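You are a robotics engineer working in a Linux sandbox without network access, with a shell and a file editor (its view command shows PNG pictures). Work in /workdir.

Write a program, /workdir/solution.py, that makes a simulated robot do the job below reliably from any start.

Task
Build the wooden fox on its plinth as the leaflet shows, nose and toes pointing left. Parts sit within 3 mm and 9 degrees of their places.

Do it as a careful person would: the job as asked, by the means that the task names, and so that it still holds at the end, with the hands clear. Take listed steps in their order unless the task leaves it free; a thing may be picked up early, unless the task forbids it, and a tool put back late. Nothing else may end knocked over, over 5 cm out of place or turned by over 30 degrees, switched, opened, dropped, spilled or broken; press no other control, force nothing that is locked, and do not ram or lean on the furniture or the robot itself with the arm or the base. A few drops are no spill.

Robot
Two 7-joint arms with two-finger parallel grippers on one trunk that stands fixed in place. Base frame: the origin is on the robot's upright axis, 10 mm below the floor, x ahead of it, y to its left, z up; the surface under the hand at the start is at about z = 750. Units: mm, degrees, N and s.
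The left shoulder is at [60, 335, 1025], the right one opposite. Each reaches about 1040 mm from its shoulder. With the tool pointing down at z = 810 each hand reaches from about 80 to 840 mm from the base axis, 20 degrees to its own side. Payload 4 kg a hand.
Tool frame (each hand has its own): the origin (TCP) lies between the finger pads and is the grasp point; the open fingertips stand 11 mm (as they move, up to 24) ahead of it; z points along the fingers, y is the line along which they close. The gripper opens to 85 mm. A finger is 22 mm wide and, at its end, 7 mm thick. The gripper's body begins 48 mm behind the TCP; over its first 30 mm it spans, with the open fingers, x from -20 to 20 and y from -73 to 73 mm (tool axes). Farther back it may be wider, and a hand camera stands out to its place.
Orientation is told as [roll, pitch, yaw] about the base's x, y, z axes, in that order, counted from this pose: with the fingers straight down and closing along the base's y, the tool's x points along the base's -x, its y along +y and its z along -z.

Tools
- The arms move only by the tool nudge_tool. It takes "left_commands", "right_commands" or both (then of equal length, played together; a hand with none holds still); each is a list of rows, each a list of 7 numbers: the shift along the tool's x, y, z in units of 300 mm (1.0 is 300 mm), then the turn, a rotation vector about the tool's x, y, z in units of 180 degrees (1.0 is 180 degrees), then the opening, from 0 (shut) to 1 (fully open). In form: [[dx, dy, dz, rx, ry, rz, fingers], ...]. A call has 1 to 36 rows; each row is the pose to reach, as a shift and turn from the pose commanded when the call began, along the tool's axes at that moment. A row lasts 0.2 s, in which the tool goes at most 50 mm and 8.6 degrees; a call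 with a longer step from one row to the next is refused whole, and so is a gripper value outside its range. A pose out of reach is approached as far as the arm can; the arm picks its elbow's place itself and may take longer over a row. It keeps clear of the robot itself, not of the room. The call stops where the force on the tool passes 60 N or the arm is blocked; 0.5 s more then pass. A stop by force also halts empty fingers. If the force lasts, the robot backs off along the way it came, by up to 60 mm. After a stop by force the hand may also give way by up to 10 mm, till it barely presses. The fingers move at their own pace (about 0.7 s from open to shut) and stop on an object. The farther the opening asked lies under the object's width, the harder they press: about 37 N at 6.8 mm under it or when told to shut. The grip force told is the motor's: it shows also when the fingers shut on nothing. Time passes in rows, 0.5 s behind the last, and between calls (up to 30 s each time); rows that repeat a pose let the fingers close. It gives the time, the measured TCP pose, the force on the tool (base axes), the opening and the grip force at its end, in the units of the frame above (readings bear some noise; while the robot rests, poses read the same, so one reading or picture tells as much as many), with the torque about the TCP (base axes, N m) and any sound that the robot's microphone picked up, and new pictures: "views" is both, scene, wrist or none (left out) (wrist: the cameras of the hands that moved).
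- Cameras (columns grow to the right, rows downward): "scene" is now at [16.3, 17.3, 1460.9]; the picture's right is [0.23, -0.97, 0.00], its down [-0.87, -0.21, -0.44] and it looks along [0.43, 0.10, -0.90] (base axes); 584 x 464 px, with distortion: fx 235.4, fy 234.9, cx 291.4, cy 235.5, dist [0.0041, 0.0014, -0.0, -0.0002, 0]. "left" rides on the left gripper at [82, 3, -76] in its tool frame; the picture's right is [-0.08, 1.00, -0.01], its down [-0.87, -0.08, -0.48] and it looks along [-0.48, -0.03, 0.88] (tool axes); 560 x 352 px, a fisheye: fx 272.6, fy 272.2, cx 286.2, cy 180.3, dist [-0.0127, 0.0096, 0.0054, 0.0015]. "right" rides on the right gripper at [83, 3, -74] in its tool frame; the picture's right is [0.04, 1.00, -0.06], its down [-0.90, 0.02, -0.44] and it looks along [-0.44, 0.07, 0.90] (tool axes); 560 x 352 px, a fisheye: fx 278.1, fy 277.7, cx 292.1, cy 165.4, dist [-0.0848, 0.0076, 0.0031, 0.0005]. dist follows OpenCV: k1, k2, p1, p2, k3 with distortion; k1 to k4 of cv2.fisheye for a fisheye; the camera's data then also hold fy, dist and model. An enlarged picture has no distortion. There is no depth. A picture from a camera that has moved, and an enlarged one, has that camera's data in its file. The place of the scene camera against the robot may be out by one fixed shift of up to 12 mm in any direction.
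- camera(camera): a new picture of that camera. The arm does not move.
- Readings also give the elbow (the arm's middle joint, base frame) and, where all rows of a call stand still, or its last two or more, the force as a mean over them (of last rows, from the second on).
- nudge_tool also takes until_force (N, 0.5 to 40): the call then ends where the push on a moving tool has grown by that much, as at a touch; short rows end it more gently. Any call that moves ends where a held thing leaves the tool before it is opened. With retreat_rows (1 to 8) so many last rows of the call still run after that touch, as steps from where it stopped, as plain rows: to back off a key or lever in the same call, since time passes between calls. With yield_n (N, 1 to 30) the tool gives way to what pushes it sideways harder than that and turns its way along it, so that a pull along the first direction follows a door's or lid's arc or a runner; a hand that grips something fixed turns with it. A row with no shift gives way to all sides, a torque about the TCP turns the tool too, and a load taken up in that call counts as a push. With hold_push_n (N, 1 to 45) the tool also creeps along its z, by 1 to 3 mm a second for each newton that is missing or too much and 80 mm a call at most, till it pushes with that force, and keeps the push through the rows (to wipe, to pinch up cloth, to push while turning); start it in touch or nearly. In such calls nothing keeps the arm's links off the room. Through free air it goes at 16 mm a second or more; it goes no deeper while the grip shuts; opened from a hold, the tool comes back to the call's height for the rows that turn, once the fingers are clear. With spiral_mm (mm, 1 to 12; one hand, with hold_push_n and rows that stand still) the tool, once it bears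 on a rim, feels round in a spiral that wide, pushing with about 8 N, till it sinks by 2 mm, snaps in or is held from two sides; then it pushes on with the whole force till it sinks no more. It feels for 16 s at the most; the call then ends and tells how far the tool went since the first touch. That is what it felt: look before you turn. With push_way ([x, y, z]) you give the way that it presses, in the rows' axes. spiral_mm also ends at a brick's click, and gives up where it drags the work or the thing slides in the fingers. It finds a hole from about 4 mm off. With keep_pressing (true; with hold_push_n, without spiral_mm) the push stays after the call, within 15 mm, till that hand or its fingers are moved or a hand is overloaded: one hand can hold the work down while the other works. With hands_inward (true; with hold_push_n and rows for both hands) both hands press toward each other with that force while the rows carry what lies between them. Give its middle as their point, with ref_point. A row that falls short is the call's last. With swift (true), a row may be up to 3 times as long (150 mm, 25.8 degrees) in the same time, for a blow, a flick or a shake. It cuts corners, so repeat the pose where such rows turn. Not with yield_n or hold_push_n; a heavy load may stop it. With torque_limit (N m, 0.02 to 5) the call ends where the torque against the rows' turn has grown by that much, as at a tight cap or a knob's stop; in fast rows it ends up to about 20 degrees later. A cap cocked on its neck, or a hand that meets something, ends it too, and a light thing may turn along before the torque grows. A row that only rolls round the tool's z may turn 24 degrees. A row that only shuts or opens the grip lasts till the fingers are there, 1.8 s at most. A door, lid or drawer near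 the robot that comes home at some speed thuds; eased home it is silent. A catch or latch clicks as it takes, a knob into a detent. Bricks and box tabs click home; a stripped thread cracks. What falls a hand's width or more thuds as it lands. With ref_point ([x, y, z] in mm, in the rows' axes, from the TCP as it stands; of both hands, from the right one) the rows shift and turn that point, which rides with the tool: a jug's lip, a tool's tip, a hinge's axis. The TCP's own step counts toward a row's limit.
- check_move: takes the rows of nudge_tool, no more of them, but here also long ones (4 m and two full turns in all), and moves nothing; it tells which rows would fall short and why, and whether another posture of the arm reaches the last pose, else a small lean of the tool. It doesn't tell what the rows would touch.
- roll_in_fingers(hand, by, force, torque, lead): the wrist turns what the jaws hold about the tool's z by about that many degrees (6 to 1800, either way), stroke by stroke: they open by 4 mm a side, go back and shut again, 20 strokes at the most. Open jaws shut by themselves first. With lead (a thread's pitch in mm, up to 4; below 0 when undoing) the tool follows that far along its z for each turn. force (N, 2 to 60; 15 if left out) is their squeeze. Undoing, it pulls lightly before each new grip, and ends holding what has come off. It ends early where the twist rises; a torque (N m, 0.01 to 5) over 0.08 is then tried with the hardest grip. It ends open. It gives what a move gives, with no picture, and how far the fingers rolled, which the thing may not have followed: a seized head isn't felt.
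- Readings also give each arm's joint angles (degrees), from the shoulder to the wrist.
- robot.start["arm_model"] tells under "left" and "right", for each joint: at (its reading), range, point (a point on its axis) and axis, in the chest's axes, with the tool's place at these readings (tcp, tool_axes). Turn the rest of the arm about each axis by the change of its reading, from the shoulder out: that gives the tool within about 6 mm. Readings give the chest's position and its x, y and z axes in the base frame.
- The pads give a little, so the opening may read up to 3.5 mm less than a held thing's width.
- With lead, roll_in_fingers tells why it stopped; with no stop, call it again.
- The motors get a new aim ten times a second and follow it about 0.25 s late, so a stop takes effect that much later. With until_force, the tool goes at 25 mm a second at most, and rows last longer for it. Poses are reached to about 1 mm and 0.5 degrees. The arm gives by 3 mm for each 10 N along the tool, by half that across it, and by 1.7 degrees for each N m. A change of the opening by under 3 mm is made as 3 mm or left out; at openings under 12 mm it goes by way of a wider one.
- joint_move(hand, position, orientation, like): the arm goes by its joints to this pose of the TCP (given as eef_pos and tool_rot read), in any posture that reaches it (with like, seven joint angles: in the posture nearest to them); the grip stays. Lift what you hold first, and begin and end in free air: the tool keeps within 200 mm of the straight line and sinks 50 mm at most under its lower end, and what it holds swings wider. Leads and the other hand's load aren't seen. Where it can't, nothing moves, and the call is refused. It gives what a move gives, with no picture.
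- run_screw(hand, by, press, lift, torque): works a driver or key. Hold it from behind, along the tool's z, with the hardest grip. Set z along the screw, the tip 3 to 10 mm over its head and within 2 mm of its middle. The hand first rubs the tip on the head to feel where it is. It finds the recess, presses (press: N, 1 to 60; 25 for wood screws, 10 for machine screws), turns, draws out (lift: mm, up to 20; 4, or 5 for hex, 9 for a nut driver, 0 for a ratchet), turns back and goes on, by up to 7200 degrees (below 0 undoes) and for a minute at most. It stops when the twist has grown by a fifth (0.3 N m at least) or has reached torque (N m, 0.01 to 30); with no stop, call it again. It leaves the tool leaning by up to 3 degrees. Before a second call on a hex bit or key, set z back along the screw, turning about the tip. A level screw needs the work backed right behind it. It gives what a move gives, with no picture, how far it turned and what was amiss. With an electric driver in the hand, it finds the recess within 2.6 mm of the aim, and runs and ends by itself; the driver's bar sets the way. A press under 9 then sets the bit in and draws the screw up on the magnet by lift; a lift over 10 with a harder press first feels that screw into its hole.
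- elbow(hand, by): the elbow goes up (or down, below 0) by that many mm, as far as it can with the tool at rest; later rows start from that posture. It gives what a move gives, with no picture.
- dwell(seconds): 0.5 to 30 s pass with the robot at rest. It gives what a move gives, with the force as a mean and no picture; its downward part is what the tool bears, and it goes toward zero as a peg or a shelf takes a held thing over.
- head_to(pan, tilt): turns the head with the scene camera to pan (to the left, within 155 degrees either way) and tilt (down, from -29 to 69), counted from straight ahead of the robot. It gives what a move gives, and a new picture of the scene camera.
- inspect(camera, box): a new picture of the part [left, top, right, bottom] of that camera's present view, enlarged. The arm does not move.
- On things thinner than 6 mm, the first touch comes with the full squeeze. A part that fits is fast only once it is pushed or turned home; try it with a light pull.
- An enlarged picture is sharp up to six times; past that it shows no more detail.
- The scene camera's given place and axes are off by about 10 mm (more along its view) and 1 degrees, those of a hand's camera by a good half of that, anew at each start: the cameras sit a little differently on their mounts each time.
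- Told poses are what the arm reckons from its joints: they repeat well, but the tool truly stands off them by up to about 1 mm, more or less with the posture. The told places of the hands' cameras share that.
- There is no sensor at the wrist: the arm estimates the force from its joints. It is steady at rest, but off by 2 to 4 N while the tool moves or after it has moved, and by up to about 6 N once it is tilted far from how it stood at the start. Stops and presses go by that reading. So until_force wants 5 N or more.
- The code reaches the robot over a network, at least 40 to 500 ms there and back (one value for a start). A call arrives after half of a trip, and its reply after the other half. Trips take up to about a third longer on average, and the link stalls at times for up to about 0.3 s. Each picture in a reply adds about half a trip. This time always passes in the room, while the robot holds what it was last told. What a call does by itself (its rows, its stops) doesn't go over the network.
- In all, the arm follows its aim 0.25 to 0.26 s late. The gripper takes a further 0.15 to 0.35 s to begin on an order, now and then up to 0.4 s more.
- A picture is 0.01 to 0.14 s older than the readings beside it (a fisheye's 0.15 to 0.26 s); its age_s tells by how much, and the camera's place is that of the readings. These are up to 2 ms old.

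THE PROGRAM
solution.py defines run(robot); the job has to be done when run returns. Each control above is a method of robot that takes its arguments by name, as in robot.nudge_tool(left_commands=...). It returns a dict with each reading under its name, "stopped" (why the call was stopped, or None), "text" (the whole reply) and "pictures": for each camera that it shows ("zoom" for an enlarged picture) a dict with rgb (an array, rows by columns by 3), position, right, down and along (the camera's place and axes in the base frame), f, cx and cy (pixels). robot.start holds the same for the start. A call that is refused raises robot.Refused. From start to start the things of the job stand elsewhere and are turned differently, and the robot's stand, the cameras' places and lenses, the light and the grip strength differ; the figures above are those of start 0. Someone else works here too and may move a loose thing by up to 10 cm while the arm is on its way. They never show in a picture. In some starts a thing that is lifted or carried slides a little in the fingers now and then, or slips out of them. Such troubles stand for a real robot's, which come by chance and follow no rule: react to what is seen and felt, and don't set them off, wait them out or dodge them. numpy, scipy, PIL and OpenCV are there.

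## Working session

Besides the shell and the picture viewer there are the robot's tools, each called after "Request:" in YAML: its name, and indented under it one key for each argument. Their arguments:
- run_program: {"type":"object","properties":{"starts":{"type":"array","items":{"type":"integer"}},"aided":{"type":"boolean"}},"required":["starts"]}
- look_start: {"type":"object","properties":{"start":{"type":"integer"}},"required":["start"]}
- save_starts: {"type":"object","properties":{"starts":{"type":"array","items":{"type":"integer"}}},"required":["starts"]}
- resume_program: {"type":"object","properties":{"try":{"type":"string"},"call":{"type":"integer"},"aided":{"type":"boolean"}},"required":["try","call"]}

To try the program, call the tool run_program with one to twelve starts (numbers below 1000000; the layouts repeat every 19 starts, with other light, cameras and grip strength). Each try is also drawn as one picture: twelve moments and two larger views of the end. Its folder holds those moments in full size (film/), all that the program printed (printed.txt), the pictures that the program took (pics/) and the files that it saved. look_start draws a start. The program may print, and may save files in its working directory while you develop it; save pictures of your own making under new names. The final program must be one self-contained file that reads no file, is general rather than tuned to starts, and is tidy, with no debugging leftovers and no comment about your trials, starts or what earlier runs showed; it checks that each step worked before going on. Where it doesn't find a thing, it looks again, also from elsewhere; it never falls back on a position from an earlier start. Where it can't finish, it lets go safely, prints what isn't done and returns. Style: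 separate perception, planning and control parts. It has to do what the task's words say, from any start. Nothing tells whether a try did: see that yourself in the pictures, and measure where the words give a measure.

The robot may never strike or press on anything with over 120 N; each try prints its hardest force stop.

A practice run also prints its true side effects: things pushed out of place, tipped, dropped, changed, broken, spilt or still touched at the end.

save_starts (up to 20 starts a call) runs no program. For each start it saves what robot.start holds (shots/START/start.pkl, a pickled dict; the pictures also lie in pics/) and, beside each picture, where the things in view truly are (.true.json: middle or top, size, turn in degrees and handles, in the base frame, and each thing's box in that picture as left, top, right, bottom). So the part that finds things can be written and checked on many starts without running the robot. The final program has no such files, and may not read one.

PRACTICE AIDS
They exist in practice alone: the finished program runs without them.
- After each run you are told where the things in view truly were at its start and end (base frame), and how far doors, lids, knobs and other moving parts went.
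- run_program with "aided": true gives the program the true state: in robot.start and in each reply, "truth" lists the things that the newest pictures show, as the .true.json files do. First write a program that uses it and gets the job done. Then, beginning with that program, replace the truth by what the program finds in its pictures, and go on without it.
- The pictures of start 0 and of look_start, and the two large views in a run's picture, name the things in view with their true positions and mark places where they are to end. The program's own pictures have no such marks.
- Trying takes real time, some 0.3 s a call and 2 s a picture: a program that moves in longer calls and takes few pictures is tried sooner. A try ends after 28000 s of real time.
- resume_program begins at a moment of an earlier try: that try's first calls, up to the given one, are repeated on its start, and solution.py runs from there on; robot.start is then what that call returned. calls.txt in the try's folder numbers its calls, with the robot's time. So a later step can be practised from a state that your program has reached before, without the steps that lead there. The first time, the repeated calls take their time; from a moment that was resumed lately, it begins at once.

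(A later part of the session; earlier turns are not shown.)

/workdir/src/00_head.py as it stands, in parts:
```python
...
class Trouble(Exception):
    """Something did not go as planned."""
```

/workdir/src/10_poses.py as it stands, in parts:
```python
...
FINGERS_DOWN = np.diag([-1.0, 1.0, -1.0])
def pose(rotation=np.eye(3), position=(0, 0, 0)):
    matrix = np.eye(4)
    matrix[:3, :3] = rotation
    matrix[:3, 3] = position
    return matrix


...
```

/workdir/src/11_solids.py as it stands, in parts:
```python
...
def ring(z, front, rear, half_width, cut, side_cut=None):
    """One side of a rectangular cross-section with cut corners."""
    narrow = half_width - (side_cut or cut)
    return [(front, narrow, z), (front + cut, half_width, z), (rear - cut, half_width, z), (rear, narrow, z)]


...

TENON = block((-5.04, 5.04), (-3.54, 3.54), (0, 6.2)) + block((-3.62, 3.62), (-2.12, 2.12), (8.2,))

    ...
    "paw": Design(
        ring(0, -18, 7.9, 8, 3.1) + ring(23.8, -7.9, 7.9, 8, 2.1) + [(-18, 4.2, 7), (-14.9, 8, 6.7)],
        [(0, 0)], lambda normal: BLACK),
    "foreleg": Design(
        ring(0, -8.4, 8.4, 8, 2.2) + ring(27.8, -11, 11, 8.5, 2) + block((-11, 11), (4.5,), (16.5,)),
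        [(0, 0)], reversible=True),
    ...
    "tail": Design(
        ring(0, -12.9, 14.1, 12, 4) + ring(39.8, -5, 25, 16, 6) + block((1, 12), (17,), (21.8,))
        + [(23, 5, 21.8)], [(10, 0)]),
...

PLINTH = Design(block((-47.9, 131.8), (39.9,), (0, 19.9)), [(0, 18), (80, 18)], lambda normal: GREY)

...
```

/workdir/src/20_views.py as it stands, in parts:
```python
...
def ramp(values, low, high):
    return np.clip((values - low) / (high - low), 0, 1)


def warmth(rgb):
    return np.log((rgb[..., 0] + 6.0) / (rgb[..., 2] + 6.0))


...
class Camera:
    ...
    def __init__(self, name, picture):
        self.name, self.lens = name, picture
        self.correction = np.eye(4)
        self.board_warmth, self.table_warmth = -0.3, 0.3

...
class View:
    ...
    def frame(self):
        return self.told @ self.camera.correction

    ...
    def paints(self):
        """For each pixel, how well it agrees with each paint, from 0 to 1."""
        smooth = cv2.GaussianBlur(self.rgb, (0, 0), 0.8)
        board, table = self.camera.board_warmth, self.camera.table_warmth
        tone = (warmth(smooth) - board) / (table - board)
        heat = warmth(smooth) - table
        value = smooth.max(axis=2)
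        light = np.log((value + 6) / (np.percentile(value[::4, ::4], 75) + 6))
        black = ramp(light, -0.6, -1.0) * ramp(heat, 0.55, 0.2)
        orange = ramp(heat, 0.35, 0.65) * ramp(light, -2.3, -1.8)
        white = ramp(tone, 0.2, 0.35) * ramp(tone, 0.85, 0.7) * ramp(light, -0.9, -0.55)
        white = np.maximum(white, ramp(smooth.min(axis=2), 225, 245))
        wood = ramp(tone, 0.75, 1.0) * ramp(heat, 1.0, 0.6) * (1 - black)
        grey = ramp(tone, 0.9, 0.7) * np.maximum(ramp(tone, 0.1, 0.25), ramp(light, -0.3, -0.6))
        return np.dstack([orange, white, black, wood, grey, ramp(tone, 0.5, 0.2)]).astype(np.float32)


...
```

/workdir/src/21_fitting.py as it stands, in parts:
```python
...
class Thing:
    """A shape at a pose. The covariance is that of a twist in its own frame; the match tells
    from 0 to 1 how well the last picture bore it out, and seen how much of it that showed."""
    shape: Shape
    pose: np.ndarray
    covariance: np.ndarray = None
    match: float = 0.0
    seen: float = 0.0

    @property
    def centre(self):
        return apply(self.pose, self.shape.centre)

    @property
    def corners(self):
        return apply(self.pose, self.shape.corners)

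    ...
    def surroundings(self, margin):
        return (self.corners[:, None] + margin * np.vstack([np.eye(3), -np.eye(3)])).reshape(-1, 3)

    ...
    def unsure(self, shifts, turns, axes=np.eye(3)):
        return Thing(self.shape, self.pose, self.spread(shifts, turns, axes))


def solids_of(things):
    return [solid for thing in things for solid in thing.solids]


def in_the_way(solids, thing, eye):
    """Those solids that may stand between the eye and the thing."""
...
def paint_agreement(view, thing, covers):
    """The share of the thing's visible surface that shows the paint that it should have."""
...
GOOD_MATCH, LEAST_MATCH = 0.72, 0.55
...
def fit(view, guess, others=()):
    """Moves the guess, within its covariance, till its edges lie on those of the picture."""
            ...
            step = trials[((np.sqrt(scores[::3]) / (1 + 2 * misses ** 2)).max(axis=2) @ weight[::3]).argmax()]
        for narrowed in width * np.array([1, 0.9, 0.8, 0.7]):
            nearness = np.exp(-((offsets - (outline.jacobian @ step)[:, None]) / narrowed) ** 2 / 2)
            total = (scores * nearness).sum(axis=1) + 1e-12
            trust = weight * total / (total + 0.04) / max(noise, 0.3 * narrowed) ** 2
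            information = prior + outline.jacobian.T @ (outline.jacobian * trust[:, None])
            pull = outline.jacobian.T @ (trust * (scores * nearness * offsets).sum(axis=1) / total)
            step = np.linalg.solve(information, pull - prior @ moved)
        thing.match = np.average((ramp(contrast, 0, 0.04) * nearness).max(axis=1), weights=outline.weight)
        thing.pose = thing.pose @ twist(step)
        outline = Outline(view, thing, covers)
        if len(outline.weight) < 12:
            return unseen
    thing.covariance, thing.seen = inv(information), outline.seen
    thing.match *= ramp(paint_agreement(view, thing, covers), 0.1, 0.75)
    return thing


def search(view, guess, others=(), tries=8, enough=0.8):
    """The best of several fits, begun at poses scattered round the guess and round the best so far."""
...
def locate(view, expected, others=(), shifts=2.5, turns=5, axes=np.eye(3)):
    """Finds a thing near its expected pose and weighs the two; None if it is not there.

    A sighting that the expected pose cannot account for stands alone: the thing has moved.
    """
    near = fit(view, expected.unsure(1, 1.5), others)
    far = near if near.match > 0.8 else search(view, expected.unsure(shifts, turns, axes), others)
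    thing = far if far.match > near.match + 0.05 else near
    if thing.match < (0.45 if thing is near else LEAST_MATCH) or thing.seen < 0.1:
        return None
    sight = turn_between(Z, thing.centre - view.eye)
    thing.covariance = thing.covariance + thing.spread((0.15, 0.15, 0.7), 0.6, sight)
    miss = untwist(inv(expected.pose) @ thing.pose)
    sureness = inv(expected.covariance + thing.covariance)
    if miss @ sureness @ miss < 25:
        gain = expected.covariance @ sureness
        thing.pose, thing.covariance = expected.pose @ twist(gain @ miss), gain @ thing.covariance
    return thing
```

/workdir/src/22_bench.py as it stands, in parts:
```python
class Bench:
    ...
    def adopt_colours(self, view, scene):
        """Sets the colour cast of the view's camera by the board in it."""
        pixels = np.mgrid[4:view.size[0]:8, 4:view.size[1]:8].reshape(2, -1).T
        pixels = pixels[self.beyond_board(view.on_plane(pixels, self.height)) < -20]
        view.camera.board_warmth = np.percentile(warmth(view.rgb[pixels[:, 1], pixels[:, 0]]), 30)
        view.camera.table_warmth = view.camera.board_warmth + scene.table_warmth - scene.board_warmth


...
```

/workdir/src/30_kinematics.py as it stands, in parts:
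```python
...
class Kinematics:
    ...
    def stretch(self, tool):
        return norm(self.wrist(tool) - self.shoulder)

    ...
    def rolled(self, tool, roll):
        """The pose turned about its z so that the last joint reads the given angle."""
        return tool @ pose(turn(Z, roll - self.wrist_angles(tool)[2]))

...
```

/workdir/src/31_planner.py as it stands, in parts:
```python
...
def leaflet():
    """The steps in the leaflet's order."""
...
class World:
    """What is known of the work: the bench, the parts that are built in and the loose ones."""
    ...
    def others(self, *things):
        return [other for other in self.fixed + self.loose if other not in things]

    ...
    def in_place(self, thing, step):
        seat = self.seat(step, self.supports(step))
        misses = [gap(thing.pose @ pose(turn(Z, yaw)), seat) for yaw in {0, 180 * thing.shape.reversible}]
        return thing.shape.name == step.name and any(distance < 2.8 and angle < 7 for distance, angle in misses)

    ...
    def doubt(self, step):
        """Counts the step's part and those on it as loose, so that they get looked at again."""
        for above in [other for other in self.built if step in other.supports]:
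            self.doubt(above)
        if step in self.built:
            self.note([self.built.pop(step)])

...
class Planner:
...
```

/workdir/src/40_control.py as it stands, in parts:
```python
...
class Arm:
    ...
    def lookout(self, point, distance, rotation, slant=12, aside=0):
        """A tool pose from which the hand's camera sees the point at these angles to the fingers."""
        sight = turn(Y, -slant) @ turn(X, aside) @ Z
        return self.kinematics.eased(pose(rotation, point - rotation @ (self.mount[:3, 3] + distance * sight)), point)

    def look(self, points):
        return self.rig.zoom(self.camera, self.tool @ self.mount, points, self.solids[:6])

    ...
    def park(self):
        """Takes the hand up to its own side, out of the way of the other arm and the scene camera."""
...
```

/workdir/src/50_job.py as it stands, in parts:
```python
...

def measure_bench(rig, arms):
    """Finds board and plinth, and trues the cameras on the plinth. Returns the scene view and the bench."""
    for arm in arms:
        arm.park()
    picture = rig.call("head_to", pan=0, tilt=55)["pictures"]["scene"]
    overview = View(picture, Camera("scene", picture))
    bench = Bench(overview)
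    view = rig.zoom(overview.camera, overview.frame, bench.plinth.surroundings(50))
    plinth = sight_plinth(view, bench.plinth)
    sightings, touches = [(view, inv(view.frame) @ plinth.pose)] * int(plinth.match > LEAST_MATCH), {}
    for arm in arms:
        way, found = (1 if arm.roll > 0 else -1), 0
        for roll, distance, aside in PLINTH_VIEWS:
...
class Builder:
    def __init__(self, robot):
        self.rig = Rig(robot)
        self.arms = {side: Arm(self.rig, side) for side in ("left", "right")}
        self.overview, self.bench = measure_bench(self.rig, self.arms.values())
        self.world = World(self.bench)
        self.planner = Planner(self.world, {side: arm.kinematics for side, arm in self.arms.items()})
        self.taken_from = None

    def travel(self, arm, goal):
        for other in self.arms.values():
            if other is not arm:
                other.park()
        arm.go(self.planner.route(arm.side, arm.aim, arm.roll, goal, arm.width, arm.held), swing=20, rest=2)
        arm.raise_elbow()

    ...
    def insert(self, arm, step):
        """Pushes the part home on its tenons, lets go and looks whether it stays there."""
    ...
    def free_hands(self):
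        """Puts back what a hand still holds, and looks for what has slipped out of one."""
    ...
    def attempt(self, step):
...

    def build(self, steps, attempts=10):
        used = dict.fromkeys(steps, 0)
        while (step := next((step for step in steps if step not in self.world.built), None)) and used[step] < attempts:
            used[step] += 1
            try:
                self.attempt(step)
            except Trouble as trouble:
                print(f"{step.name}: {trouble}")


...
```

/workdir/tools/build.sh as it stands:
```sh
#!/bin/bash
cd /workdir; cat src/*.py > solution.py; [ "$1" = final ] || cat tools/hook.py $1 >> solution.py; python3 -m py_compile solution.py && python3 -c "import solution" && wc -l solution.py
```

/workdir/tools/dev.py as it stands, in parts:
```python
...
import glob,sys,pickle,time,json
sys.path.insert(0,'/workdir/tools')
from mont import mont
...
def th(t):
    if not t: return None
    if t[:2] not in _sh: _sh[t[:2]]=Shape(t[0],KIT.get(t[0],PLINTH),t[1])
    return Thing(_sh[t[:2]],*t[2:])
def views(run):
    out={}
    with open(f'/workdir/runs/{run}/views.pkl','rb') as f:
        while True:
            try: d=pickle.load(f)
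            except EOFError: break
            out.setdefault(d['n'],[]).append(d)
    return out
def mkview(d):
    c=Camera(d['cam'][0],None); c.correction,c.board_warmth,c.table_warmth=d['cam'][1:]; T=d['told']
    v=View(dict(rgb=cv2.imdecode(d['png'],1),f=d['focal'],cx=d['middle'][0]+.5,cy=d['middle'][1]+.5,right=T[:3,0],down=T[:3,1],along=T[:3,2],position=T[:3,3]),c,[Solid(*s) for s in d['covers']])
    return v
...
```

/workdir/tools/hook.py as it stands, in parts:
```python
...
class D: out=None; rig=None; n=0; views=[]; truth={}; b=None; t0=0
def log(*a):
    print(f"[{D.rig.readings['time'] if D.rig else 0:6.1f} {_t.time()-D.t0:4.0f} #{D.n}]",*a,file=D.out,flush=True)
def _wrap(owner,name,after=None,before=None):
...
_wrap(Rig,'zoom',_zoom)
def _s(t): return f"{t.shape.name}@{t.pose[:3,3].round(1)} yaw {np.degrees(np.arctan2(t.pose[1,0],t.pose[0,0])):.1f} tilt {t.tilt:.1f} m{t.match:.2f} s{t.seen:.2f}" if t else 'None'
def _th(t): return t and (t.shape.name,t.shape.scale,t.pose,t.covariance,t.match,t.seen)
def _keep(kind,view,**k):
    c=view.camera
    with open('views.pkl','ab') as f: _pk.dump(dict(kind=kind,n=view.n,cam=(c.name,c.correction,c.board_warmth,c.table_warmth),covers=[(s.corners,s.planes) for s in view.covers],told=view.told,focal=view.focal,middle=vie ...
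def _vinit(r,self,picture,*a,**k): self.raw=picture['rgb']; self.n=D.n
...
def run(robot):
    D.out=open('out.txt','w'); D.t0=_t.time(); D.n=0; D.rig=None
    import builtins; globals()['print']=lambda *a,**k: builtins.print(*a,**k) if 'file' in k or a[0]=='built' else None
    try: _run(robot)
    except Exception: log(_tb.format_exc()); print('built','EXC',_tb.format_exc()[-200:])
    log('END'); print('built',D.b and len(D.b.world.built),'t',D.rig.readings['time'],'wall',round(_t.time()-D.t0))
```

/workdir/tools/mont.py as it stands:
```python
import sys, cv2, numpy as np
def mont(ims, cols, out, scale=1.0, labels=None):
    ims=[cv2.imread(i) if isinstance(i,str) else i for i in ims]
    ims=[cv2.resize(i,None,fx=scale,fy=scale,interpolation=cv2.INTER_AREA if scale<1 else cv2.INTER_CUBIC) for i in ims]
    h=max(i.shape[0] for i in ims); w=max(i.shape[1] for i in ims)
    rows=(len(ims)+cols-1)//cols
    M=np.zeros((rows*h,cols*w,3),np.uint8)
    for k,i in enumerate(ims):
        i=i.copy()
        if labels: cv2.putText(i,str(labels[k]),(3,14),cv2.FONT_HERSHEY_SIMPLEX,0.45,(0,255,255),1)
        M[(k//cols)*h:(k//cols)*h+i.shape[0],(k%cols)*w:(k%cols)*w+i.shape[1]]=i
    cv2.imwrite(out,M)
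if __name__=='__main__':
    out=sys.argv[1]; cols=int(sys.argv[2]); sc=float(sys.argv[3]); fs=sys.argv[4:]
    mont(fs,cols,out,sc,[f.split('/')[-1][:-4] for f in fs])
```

```bash
cd /workdir && f=runs/014_start25/out.txt; grep " cal " $f | tail -1; grep "BUILT\|TROUBLE\|FOLLOW\|SPIRAL\|stopped\|sound\|SURVEY\|STOP" $f | cut -c1-330 | head -80
```

```text
[  68.8   44 #37] cal plinth@[585.2 -15.2 742.2] yaw -87.3 tilt 0.0 m0.00 s0.00 0.9939 [np.float64(762.0756370065064), np.float64(761.8878184939764)] [array([-7.94, -0.42, -2.24,  0.49, -0.89,  0.06]), array([-0.77,  1.99,  4.91, -0.1 , -0.09, -0.33]), array([-0.94,  2.16, -8.41, -0.23,  0.02, -0.16])]
[  35.1   22 #20]   feel STOP [ 0.16 -0.46 23.57] F [0.1, -0.8, 0.8] q [ 54  67  48  55 -45  74 -89]
[  67.7   42 #36]   feel STOP [ 0.79  0.66 24.83] F [-0.8, -1.5, 2.2] q [  6  63 -49  70  47  66  76]
[  72.3   64 #48] SURVEY 17 ['back', 'chest', 'ear', 'ear', 'foreleg', 'foreleg', 'haunch', 'head', 'neck', 'paw', 'paw', 'paw', 'paw', 'tail', 'thigh', 'thigh', 'tip']
[ 117.0   84 #62]   feel STOP [-0.07  0.3   3.05] F [0.3, 0.0, 2.6] q [ 25  69 -37  43  42  84  36]
[ 120.7   88 #66]  BUILT paw [-0.32  0.09 -0.05 -0.01 -0.61  0.12]
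[ 147.3  108 #81]  BUILT paw [-0.25 -0.15 -0.02  0.12  0.2   0.15]
[ 181.3  132 #97]  BUILT paw [ 0.51 -0.25 -0.35 -0.01 -0.04 -0.15]
[ 209.8  158 #112] TROUBLE the paw is not seen in its place
[ 216.4  162 #114]  BUILT paw [0.28 0.02 0.25 0.02 0.03 0.09]
[ 241.8  180 #126]   FOLLOW left None [1.95 1.71 0.9 ] [604.7  -4.4 852.3] [ 27  49   8  72 -31  55 -97] [-1.4, -0.6, 2.1] 
[ 248.6  190 #131]  BUILT foreleg [-0.48  0.28  0.92  0.12  0.1   0.29]
[ 290.6  223 #150]  BUILT foreleg [-0.45  0.03  0.52  0.01  0.26  0.2 ]
[ 319.2  247 #166]  BUILT thigh [ 0.19  0.21  0.91  0.04 -0.17  0.18]
[ 346.4  271 #181]  BUILT thigh [-0.44  0.47  0.38 -0.04 -0.05 -0.02]
[ 412.6  328 #210]  BUILT chest [0.19 0.64 0.91 0.1  0.26 0.11]
[ 443.9  360 #226]  BUILT haunch [ 0.01  0.37  1.1   0.06 -0.29 -0.09]
[ 485.2  413 #249]  BUILT back [-0.34  1.36  1.79  0.01 -0.22 -0.06]
[ 517.2  450 #265]  BUILT neck [-0.31  0.55  1.19  0.01 -0.03 -0.13]
[ 547.9  481 #281]  BUILT head [-0.64  0.75  1.75  0.07  0.37  0.09]
[ 580.1  513 #298]  BUILT ear [ 0.4   1.28  1.88  0.25 -0.1   0.09]
[ 613.0  544 #314]  BUILT ear [ 0.31  1.38  2.1   0.27 -0.06  0.05]
[ 642.9  575 #329]  BUILT tail [-0.18  0.42  1.36  0.11  0.31  0.08]
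[ 665.9  604 #341] TROUBLE the tip does not lie in the fingers as it should
[ 699.6  650 #358] TROUBLE the tip does not lie in the fingers as it should
[ 731.7  695 #374] TROUBLE the tip does not lie in the fingers as it should
[ 761.2  731 #388]   FOLLOW right None [ 0.92 -1.61  1.3 ] [ 591.7 -112.6  926.7] [23 45 -8 62 15 78 60] [0.6, -1.7, -0.1] 
[ 763.0  733 #389]   FOLLOW right None [-1.08  1.39 -1.  ] [ 589.7 -109.6  924.4] [24 45 -8 64 15 77 59] [-1.6, -0.8, -2.0] 
[ 765.3  739 #391] TROUBLE the tip does not lie in the fingers as it should
[ 797.1  775 #407] TROUBLE the tip does not lie in the fingers as it should
[ 828.9  815 #423] TROUBLE the tip does not lie in the fingers as it should
[ 860.9  857 #439] TROUBLE the tip does not lie in the fingers as it should
[ 893.1  897 #455] TROUBLE the tip does not lie in the fingers as it should
[ 925.7  936 #470]   feel STOP [ 1.82 -0.89 11.39] F [-1.9, -0.7, -0.6] q [ 22  46 -12  64  19  76  57]
[ 931.4  955 #471]    stopped: stopped in row 2 (right hand): it sank and bears again, or is held from two sides; the commanded pose is now the measured one
[ 931.4  955 #471]   SPIRAL [ 0.8 -0.5 -8. ] [-0.8, -1.3, -0.7] time: 931.4
[ 931.4  957 #472] TROUBLE the tip does not lie in the fingers as it should
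[ 965.0 1004 #488] TROUBLE the tip does not lie in the fingers as it should
```

View /workdir/runs/014_start25/film.png

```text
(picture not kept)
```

```bash
cd /workdir && f=runs/014_start25/out.txt; grep " locate " $f | sed -E 's/.*#([0-9]+)\].*locate ([a-zA-Z]+)(.* m([0-9.]+) s([0-9.]+))?.*/\1:\2:\4/' | tr '\n' ' '; cd runs/014_start25; python3 ../../tools/mont.py /workdir/tmp/a.png 5 0.6 o0112* $(ls o*.jpg | awk '$1>"o0329"' | head -9)
```

```text
55:paw:0.91 59:plinth:0.96 60:paw:0.76 63:paw:0.73 66:paw:0.89 70:paw:0.88 74:plinth:0.94 75:paw:0.68 78:paw:0.68 81:paw:0.59 86:paw:0.91 90:plinth:0.97 91:paw:0.75 94:paw:0.61 97:paw:0.54 101:paw:0.86 105:plinth:0.85 106:paw:0.71 109:paw:0.67 112:None: 119:foreleg:0.92 123:paw:0.83 124:foreleg:0.71 128:foreleg:0.64 131:foreleg:0.90 139:foreleg:0.90 143:paw:0.84 144:foreleg:0.72 147:foreleg:0.69 150:foreleg:0.88 155:thigh:0.89 159:paw:0.83 160:thigh:0.75 163:thigh:0.76 166:thigh:0.89 170:thigh:0.91 174:paw:0.75 175:thigh:0.75 178:thigh:0.77 181:thigh:0.93 188:chest:0.85 199:chest:0.88 203:foreleg:0.93 203:foreleg:0.98 204:chest:0.83 207:chest:0.81 210:chest:0.86 215:haunch:0.88 219:thigh:0.89 219:thigh:0.95 220:haunch:0.84 223:haunch:0.92 226:haunch:0.90 231:back:0.92 235:chest:0.83 235:haunch:0.97 236:back:0.86 239:back:0.72 242:chest:0.79 242:haunch:0.97 243:back:0.85 246:back:0.74 249:back:0.82 254:neck:0.93 258:chest:0.89 259:neck:0.82 262:neck:0.58 265:neck:0.94 270:head:0.87 274:neck:0.96 275:head:0.80 278:head:0.75 281:head:0.84 286:ear:0.90 290:head:0.83 291:ear:0.77 295:ear:0.76 298:ear:0.87 303:ear:0.91 307:head:0.85 308:ear:0.82 311:ear:0.75 314:ear:0.89 318:tail:0.89 322:haunch:0.97 323:tail:0.75 326:tail:0.57 329:tail:0.82 333:tip:0.86 337:tail:0.78 338:tip:0.56 341:None: 349:tip:0.85 353:tail:0.77 354:tip:0.64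 358:None: 366:tip:0.85 370:tail:0.77 371:tip:0.60 374:None: 382:tip:0.86 386:tail:0.77 387:tip:0.63 391:None: 399:tip:0.86 403:tail:0.77 404:tip:0.59 407:None: 415:tip:0.85 419:tail:0.76 420:tip:0.61 423:None: 431:tip:0.86 435:tail:0.77 436:tip:0.58 439:None: 447:tip:0.86 451:tail:0.78 452:tip:0.62 455:None: 463:tip:0.86 467:tail:0.79 468:tip:0.61 472:None: 480:tip:0.86 484:tail:0.77 485:tip:0.63 488:None: 
```

View /workdir/tmp/a.png

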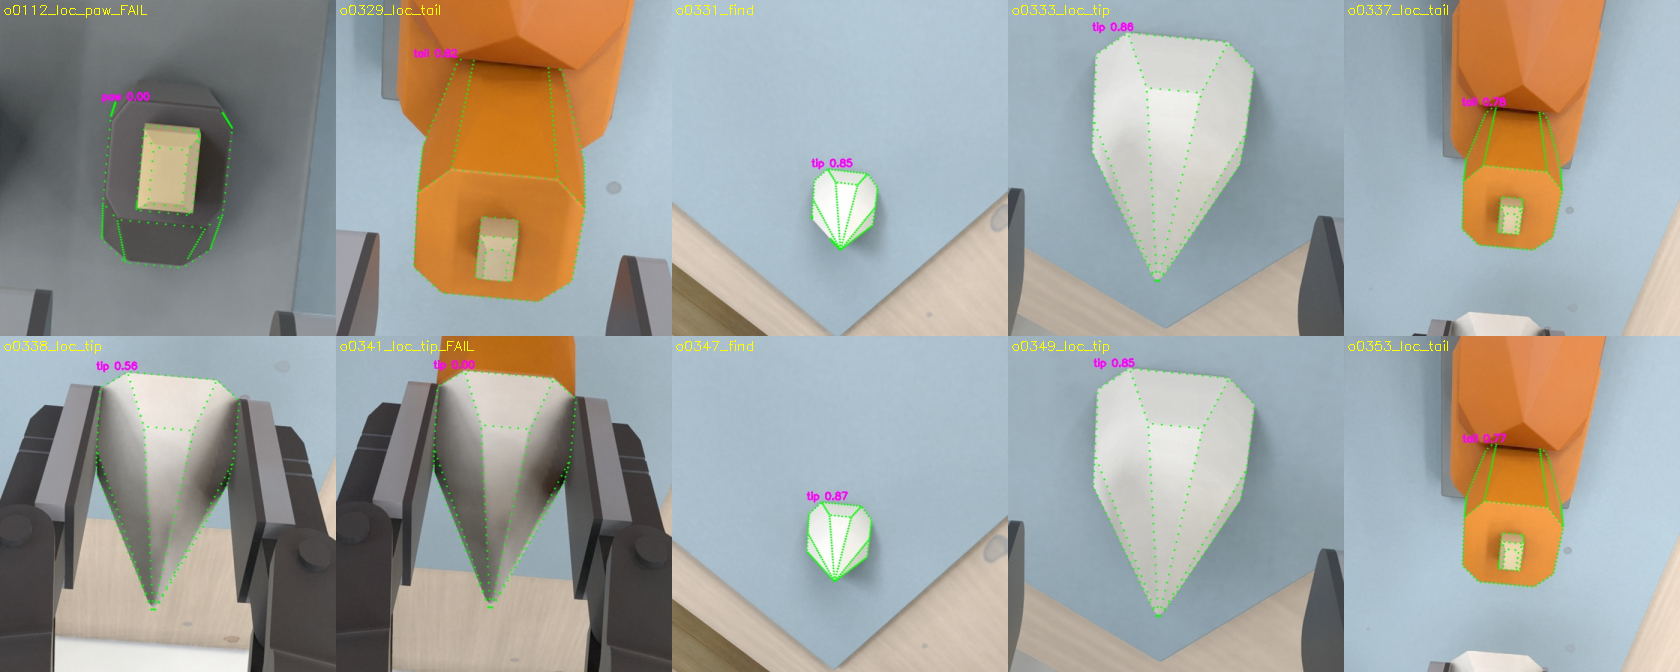

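```bash
cd /workdir && python3 - <<'E'
p='src/11_solids.py'; s=open(p).read()
s=s.replace("ring(23.8,","ring(24,").replace("ring(27.8,","ring(28,").replace("ring(39.8,","ring(40,").replace("(0, 19.9)","(0, 20)").replace("(0, 6.2))","(0, 6))").replace("(8.2,))","(8,))")
open(p,'w').write(s)
E
cat > tmp/k.py <<'E'
import sys; sys.path.insert(0,'/workdir/tools')
from dev import *
import collections
for run in ('014_start25','012_start6'):
    V=views(run); R=collections.defaultdict(list); B=collections.defaultdict(list)
    for n,l in V.items():
        for d in l:
            v=mkview(d); B[d['cam'][0],d['kind']].append(np.percentile(v.rgb.max(2),75))
            if d['kind']=='locate' and n<360:
                g=th(d['result'] or d['guess']); o=[th(x) for x in d['others']]; f=fit(v,g.unsure(1,1.5),o)
                pa=paint_agreement(v,f,in_the_way(v.covers+solids_of(o),f,v.eye)); R[g.shape.name].append((f.match/max(ramp(pa,.1,.75),1e-6),pa))
    for k,r in R.items(): print(k,' '.join(f'{a:.2f}/{b:.2f}'.replace('0.','.') for a,b in r))
    for k,b in B.items(): print(k,np.percentile(b,[0,10,50,90,100]).round())
E
python3 tmp/k.py
```

```text
paw .90/.93 .75/.95 .73/.86 .90/.76 .88/.96 .68/.91 .65/.86 .87/.55 .91/.95 .73/.96 .69/.66 .88/.50 .85/.94 .71/.81 .67/.66 .79/.45 .82/.94 .84/.90 .85/.87 .76/.99
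plinth .96/.99 .94/.99 .96/1.00 .86/.99
foreleg .92/.98 .71/.95 .60/.95 .89/1.00 .89/.96 .73/.97 .70/.98 .87/.98 .94/.97 .97/.97
thigh .89/.97 .75/.94 .74/.93 .89/.98 .90/.97 .76/.92 .77/.91 .92/.98 .90/.97 .96/1.00
chest .85/.98 .86/.98 .81/.97 .81/.97 .85/.98 .81/.99 .77/.99 .89/.98
haunch .85/.98 .83/.97 .90/.97 .88/.99 .96/.99 .97/.99 .96/.99
back .92/1.00 .86/.99 .72/.98 .85/.99 .74/1.00 .82/1.00
neck .89/.97 .82/.75 .66/.87 .90/.97 .95/.99
head .86/.95 .81/.97 .77/.97 .84/.98 .84/.97 .84/.95
ear .90/.97 .77/.96 .76/.97 .87/.98 .91/.97 .81/.96 .75/.97 .89/.97
tail .89/.98 .75/.99 .59/.99 .79/.99 .77/.99 .76/.99
tip .86/.99 .81/.55 .84/.35 .85/.99 .85/.59 .84/.40
('scene', 'plinth') [178. 178. 178. 178. 178.]
('left', 'plinth') [156. 158. 189. 192. 193.]
('right', 'plinth') [170. 171. 178. 204. 212.]
('scene', 'find') [165. 171. 197. 215. 216.]
('left', 'find') [158. 171. 187. 202. 217.]
('left', 'locate') [ 87. 114. 162. 191. 216.]
('right', 'find') [163. 171. 187. 194. 231.]
('right', 'locate') [103. 132. 180. 201. 211.]
paw .87/.95 .90/.97 .72/.88 .90/.67 .89/.98 .78/.96 .88/.92 .50/.91 .84/.68 .65/.81 .58/.80 .68/.83 .84/.61 .90/.92 .88/.93 .86/.96 .65/.91 .85/.53 .84/.97 .58/.94 .62/.91 .66/.96 .85/.96 .67/.97 .56/.95 .57/.96 .85/.97 .63/.96 .63/.96 .61/.96
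plinth .95/.99 .94/1.00 .71/.91 .93/1.00 .93/1.00 .93/1.00 .95/1.00 .96/.98 .91/.98 .96/.98 .95/.98 .96/.98 .94/.98 .96/.98 .95/.98 .96/.98
('scene', 'plinth') [153. 153. 153. 153. 153.]
('left', 'plinth') [152. 152. 156. 173. 179.]
('right', 'plinth') [135. 136. 139. 145. 147.]
('scene', 'find') [144. 146. 172. 195. 196.]
('left', 'find') [131. 148. 159. 192. 195.]
('left', 'locate') [ 89.  92. 133. 151. 156.]
('right', 'find') [130. 132. 145. 160. 170.]
('right', 'locate') [ 72.  81. 101. 130. 152.]
```

```bash
cd /workdir && f=runs/014_start25/out.txt; awk -F'#' '{split($2,a,"]"); if ((a[1]>=181&&a[1]<=199)||(a[1]>=231&&a[1]<=249)||(a[1]>=333&&a[1]<=340)) print}' $f | cut -c1-210 | sed 's/np.float64//g; s/array//g'
```

```text
[ 346.4  271 #181]   locate thigh@[571.6 -95.  786. ] yaw -87.3 tilt 0.1 m0.93 s1.00 miss [ 0.24 -0.55  0.11  0.23 -0.02  0.17]
[ 346.4  271 #181]  BUILT thigh [-0.44  0.47  0.38 -0.04 -0.05 -0.02]
[ 346.4  271 #181] STEP chest (0, 0)
[ 346.4  271 #181]  plan ('right', 'chest@[380.1 157.7 741.5] yaw -128.1 tilt 0.1 m0.72 s1.00', ([-8.,  0., 23.,  0.,  0.,  0.]), (53.7), 59, None)
[ 351.3  274 #183]  parts right chest@[376.6 159.1 742.6] yaw -127.8 tilt 0.1 m0.91 s1.00
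[ 351.3  275 #183]  plan ('left', 'chest@[376.6 159.1 742.6] yaw -127.8 tilt 0.1 m0.91 s1.00', ([ -6.,   0.,  27.,  -0., -15.,   0.]), (53.7), 59, ([423.,   3., 742.,   0.,   0., 140.]))
[ 361.7  280 #186]  parts left chest@[376.8 158.9 742.7] yaw -127.7 tilt 0.1 m0.89 s1.00
[ 361.7  281 #186]  plan ('left', 'chest@[376.8 158.9 742.7] yaw -127.7 tilt 0.1 m0.89 s1.00', ([ -6.,   0.,  27.,  -0., -15.,   0.]), (53.7), 59, ([423.,   3., 742.,   0.,   0., 140.]))
[ 365.9  283 #188]   locate chest@[376.6 159.2 742.5] yaw -127.8 tilt 0.1 m0.85 s1.00 miss [-0.11 -0.36 -0.2  -0.01  0.02 -0.01]
[ 368.9  284 #189]   feel  [-0.16  0.01 -0.59] F [1.0, -0.1, 2.5] q [ 18  38   4 119 -31  33 -40]
[ 370.9  287 #190]   fingers 0 54.1 22.6 F [1.1, 0.2, 2.3]
[ 377.5  295 #192]   feel  [0.1  0.29 1.44] F [1.2, 1.4, 5.4] q [39 54 -6 77  4 64 -5]
[ 379.0  297 #193]   fingers 68.1 67.8 0.0 F [1.8, -0.4, 1.7]
[ 380.4  298 #194] STEP chest (0, 0)
[ 380.4  298 #194]  plan ('right', 'chest@[423.4   2.9 742.2] yaw 139.9 tilt 0.1 m0.00 s0.00', ([ 4.,  0., 23.,  0.,  0.,  0.]), (53.7), 68, None)
[ 390.2  304 #197]  parts right chest@[423.6   3.2 742.7] yaw 139.9 tilt 0.0 m0.91 s1.00
[ 390.2  304 #197]  plan ('right', 'chest@[423.6   3.2 742.7] yaw 139.9 tilt 0.0 m0.91 s1.00', ([ 4.,  0., 23.,  0.,  0.,  0.]), (53.7), 68, None)
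[ 393.7  306 #199]   locate chest@[423.7   3.3 742.6] yaw 139.9 tilt 0.0 m0.88 s1.00 miss [-0.09 -0.1  -0.12 -0.02 -0.02  0.  ]
[ 457.6  368 #231]   locate back@[685.6 -76.1 742.5] yaw 74.9 tilt 0.1 m0.92 s1.00 miss [ 0.37  0.18 -1.06 -0.02 -0.07 -0.02]
[ 460.4  370 #232]   feel  [ 0.05 -0.45  0.41] F [0.1, -1.2, -0.7] q [ 24  76 -15  25  22  86  44]
[ 462.2  372 #233]   fingers 40.5 45.4 17.8 F [-1.5, -2.1, 1.9]
[ 467.1  379 #235]   locate chest@[586.2 -14.9 814.4] yaw -87.1 tilt 0.5 m0.83 s0.45 miss [-0.48  0.35  0.18  0.02  0.25  0.03]
[ 467.1  379 #235]   locate haunch@[590.  -94.9 814.3] yaw -87.3 tilt 0.3 m0.97 s0.77 miss [ 0.31  0.57 -0.05  0.01  0.03  0.04]
[ 467.1  380 #236]   locate back@[585.   -8.4 862.1] yaw -86.9 tilt 0.3 m0.86 s1.00 miss [-0.27 -0.08  0.47  0.05  0.01  0.2 ]
[ 471.6  386 #238]   feel  [ 0.82 -0.22  5.97] F [-5.0, -2.6, 9.7] q [ 40  49  38  76 -42  66 -82]
[ 471.6  388 #239]   locate back@[589.1 -56.8 843.3] yaw -87.6 tilt 7.5 m0.72 s1.00 miss [-0.19  0.06  3.4  -0.47  7.11 -0.27]
[ 476.1  397 #242]   locate chest@[586.1 -13.3 814.8] yaw -87.3 tilt 1.0 m0.79 s0.46 miss [-1.54 -0.08  0.41  0.    0.5  -0.19]
[ 476.1  397 #242]   locate haunch@[589.9 -94.8 814.3] yaw -88.0 tilt 0.3 m0.97 s0.81 miss [-0.07 -0.04 -0.05  0.    0.01 -0.63]
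[ 476.1  398 #243]   locate back@[585.1  -8.7 861.3] yaw -87.2 tilt 0.2 m0.85 s1.00 miss [ 0.2   0.14 -0.46  0.06  0.01  0.01]
[ 480.8  404 #245]   feel  [0.35 0.51 4.45] F [-2.6, -1.6, 6.8] q [ 45  51  41  72 -36  68 -89]
[ 480.8  406 #246]   locate back@[588.7 -55.7 838.8] yaw -87.3 tilt 0.0 m0.74 s1.00 miss [-0.03  0.22  0.38 -0.04  0.13 -0.02]
[ 483.5  412 #247]   fingers 52.4 52.8 0.2 F [-0.6, -0.6, 0.4]
[ 485.2  413 #249]   locate back@[588.6 -56.5 838.7] yaw -87.3 tilt 0.2 m0.82 s1.00 miss [ 0.75 -0.21 -0.03  0.02 -0.24 -0.  ]
[ 485.2  413 #249]  BUILT back [-0.34  1.36  1.79  0.01 -0.22 -0.06]
[ 485.2  413 #249] STEP neck (-10, 0)
[ 485.2  414 #249]  plan ('left', 'neck@[423.8 227.  741.8] yaw -158.1 tilt 0.2 m0.74 s1.00', ([ -7.,   0.,  26.,   0., -10.,   0.]), (35.8), 50, None)
[ 651.0  581 #333]   locate tip@[ 451.4 -411.4  742.9] yaw -139.3 tilt 0.1 m0.86 s1.00 miss [-0.12 -0.15  0.06 -0.01  0.09  0.03]
[ 654.7  582 #334]   feel  [ 0.5  -0.12 -0.14] F [-0.6, -1.3, -0.2] q [ -1  41   7 108   4  37  44]
[ 657.1  588 #335]   fingers 26.6 31.4 13.1 F [-0.2, -1.7, 3.6]
[ 661.1  594 #337]   locate tail@[ 590.  -104.3  838.4] yaw -87.2 tilt 0.3 m0.78 s0.93 miss [-0.05  0.08  0.11 -0.01 -0.04 -0.04]
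[ 661.1  595 #338]   locate tip@[ 591.5 -154.3  901.7] yaw -87.5 tilt 0.2 m0.56 s1.00 miss [ 0.32 -0.16  0.39 -0.01  0.23  0.06]
[ 665.9  602 #340]   feel  [0.66 0.3  4.67] F [-2.1, -2.1, 7.4] q [24 46 -6 65 14 74 60]
```

```bash
cd /workdir && python3 - <<'E'
p='src/21_fitting.py'; s=open(p).read()
s=s.replace('''    """A shape at a pose. The covariance is that of a twist in its own frame; the match tells
    from 0 to 1 how well the last picture bore it out, and seen how much of it that showed."""''','''    """A shape at a pose. The covariance is that of a twist in its own frame. The rest tells, from
    0 to 1, how well the last picture bore out its edges and its paint, and how much of it showed."""''')
s=s.replace('''    match: float = 0.0
    seen: float = 0.0
''','''    edges: float = 0.0
    paint: float = 0.0
    seen: float = 0.0

    @property
    def match(self):
        return self.edges * ramp(self.paint, 0.1, 0.75)
''')
s=s.replace("thing.match = np.average(","thing.edges = np.average(").replace("    thing.match *= ramp(paint_agreement(view, thing, covers), 0.1, 0.75)\n","    thing.paint = paint_agreement(view, thing, covers)\n")
s=s.replace('''    far = near if near.match > 0.8 else search(view, expected.unsure(shifts, turns, axes), others)
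    thing = far if far.match > near.match + 0.05 else near
    if thing.match < (0.45 if thing is near else LEAST_MATCH) or thing.seen < 0.1:
''','''    far = near if near.edges > 0.8 else search(view, expected.unsure(shifts, turns, axes), others, tries=6)
    thing = far if far.edges > near.edges + 0.05 else near
    if thing.edges < (0.45 if thing is near else LEAST_MATCH) or thing.paint < 0.15 or thing.seen < 0.1:
''')
open(p,'w').write(s)
p='src/20_views.py'; s=open(p).read()
s=s.replace("self.board_warmth, self.table_warmth = -0.3, 0.3","self.board_warmth, self.table_warmth, self.board_value = -0.3, 0.3, 0")
s=s.replace("(np.percentile(value[::4, ::4], 75) + 6))","(max(np.percentile(value[::4, ::4], 75), 0.9 * self.camera.board_value) + 6))")
open(p,'w').write(s)
p='src/22_bench.py'; s=open(p).read()
s=s.replace('''        view.camera.board_warmth = np.percentile(warmth(view.rgb[pixels[:, 1], pixels[:, 0]]), 30)
''','''        colours = view.rgb[pixels[:, 1], pixels[:, 0]]
        view.camera.board_value = np.median(colours.max(axis=1))
        view.camera.board_warmth = np.percentile(warmth(colours), 30)
''')
open(p,'w').write(s)
p='src/50_job.py'; s=open(p).read()
s=s.replace("def measure_bench(rig, arms):","def measure_bench(rig, arms, pan):").replace("pan=0, tilt=55","pan=pan, tilt=55")
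a=s.index("        self.overview, self.bench = measure_bench"); b=s.index("    def travel(")
s=s[:a]+'''        self.steps = leaflet()
        self.overview = self.bench = self.world = self.planner = self.taken_from = None

    def set_up(self):
        for pan in (0, 15, -15):
            try:
                self.overview, self.bench = measure_bench(self.rig, self.arms.values(), pan)
            except Trouble as trouble:
                print(trouble)
                continue
            self.world = World(self.bench)
            self.planner = Planner(self.world, {side: arm.kinematics for side, arm in self.arms.items()})
            return
        raise Trouble("the plinth was not found")

'''+s[b:]
a=s.index("    def build(self")
s=s[:a]+'''    def review(self):
        """Looks once more at those parts of the finished fox on which nothing stands."""
        world = self.world
        tops = [step for step in self.steps if not any(step in other.supports for other in self.steps)]
        middle = np.mean([world.built[step].centre for step in tops], axis=0)
        above = pose(FINGERS_DOWN, middle + 100 * Z)
        arm = min(self.arms.values(), key=lambda arm: arm.kinematics.stretch(above))
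        arm.opening = 85
        rotation = arm.kinematics.rolled(above, np.clip(arm.roll, -130, 130))[:3, :3]
        self.travel(arm, arm.lookout(middle, 220, rotation, 20))
        for step in tops:
            thing = world.built[step]
            seen = locate(arm.look(thing.surroundings(10)), thing.unsure(0.7, 1.5), world.others(thing))
            if seen is None or not world.in_place(seen, step):
                world.doubt(step)

    @property
    def open_steps(self):
        return [step for step in self.steps if not self.world or step not in self.world.built]

    def build(self, attempts=10):
        """Works through the steps in their order, till all are done or one has failed too often."""
        used = dict.fromkeys(self.steps, 0)
        while self.open_steps and used[self.open_steps[0]] < attempts:
            step = self.open_steps[0]
            used[step] += 1
            try:
                self.attempt(step)
                if not self.open_steps:
                    self.review()
            except Trouble as trouble:
                print(f"{step.name}: {trouble}")

    def withdraw(self):
        self.free_hands()
        for arm in self.arms.values():
            arm.park()


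def run(robot):
    builder = Builder(robot)
    try:
        builder.set_up()
        builder.build()
        builder.withdraw()
    except Trouble as trouble:
        print(trouble)
    missing = ", ".join(step.name for step in builder.open_steps)
    print(f"Not done: {missing}." if missing else "The fox is built.")
'''
open(p,'w').write(s)
p='tools/hook.py'; s=open(p).read()
s=s.replace("t.covariance,t.match,t.seen)","t.covariance,t.edges,t.paint,t.seen)").replace("c.board_warmth,c.table_warmth)","c.board_warmth,c.table_warmth,c.board_value)").replace("m{t.match:.2f} s","m{t.edges:.2f} p{t.paint:.2f} s")
s=s.replace("""    print(f"[{D.rig.readings['time'] if D.rig else 0:6.1f} {_t.time()-D.t0:4.0f} #{D.n}]",*a,file=D.out,flush=True)""","""    print(f"[{D.rig.readings['time'] if D.rig else 0:.0f} {_t.time()-D.t0:.0f} #{D.n}]",' '.join(' '.join(map(str,a)).replace('np.float64','').replace('array','').split(' ')).replace('   ',' ').replace('  ',' '),file=D.out,flush=True)""")
s=s.replace("log('END'); print(","log('END'); D.b and _pk.dump(dict(plinth=_th(D.b.bench.plinth),built=[(s.name,s.position,_th(t)) for s,t in D.b.world.built.items()]),open('end.pkl','wb')); print(")
open(p,'w').write(s)
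p='tools/dev.py'; s=open(p).read()
s=s.replace("c.correction,c.board_warmth,c.table_warmth=d['cam'][1:];","c.correction,c.board_warmth,c.table_warmth,c.board_value=(d['cam']+(160,))[1:5];").replace("m{t.match:.2f} s","m{t.edges:.2f} p{t.paint:.2f} s")
open(p,'w').write(s)
E
cat > tools/sum.sh <<'E'
#!/bin/bash
for d in "$@"; do f=$d/out.txt; echo "== $d $(grep ' cal ' $f | tail -1 | grep -o 's0.00 [0-9.]*' ) built $(grep -c BUILT $f) $(tail -1 $f)"; grep "TROUBLE\|FOLLOW\|SPIRAL\|sound\|SURVEY\|Error" $f | sed -E "s/SURVEY ([0-9]+).*/SURVEY \1/; s/; the commanded pose.*//" | cut -c1-${W:-170} | head -${N:-14}; done
E
cat > tools/lg.sh <<'E'
#!/bin/bash
awk -F'#' -v a=$2 -v b=$3 '{split($2,x,"]"); if (x[1]>=a&&x[1]<=b) print}' /workdir/runs/$1/out.txt | grep -v "parts scene" | cut -c1-${W:-200}
E
cat > tools/pic.sh <<'E'
#!/bin/bash
# pic.sh run cols scale n1 n2 ...
cd /workdir/runs/$1; c=$2; s=$3; shift 3; python3 /workdir/tools/mont.py /workdir/tmp/a.png $c $s $(for n in "$@"; do ls o$(printf %04d $n)_* 2>/dev/null; done)
E
chmod +x tools/*.sh; tools/build.sh; df -h /workdir | tail -1; du -sh runs/014_start25
```

```text
1821 solution.py
/dev/vda        252G  3.1G   79G   4% /
144M	runs/014_start25
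```

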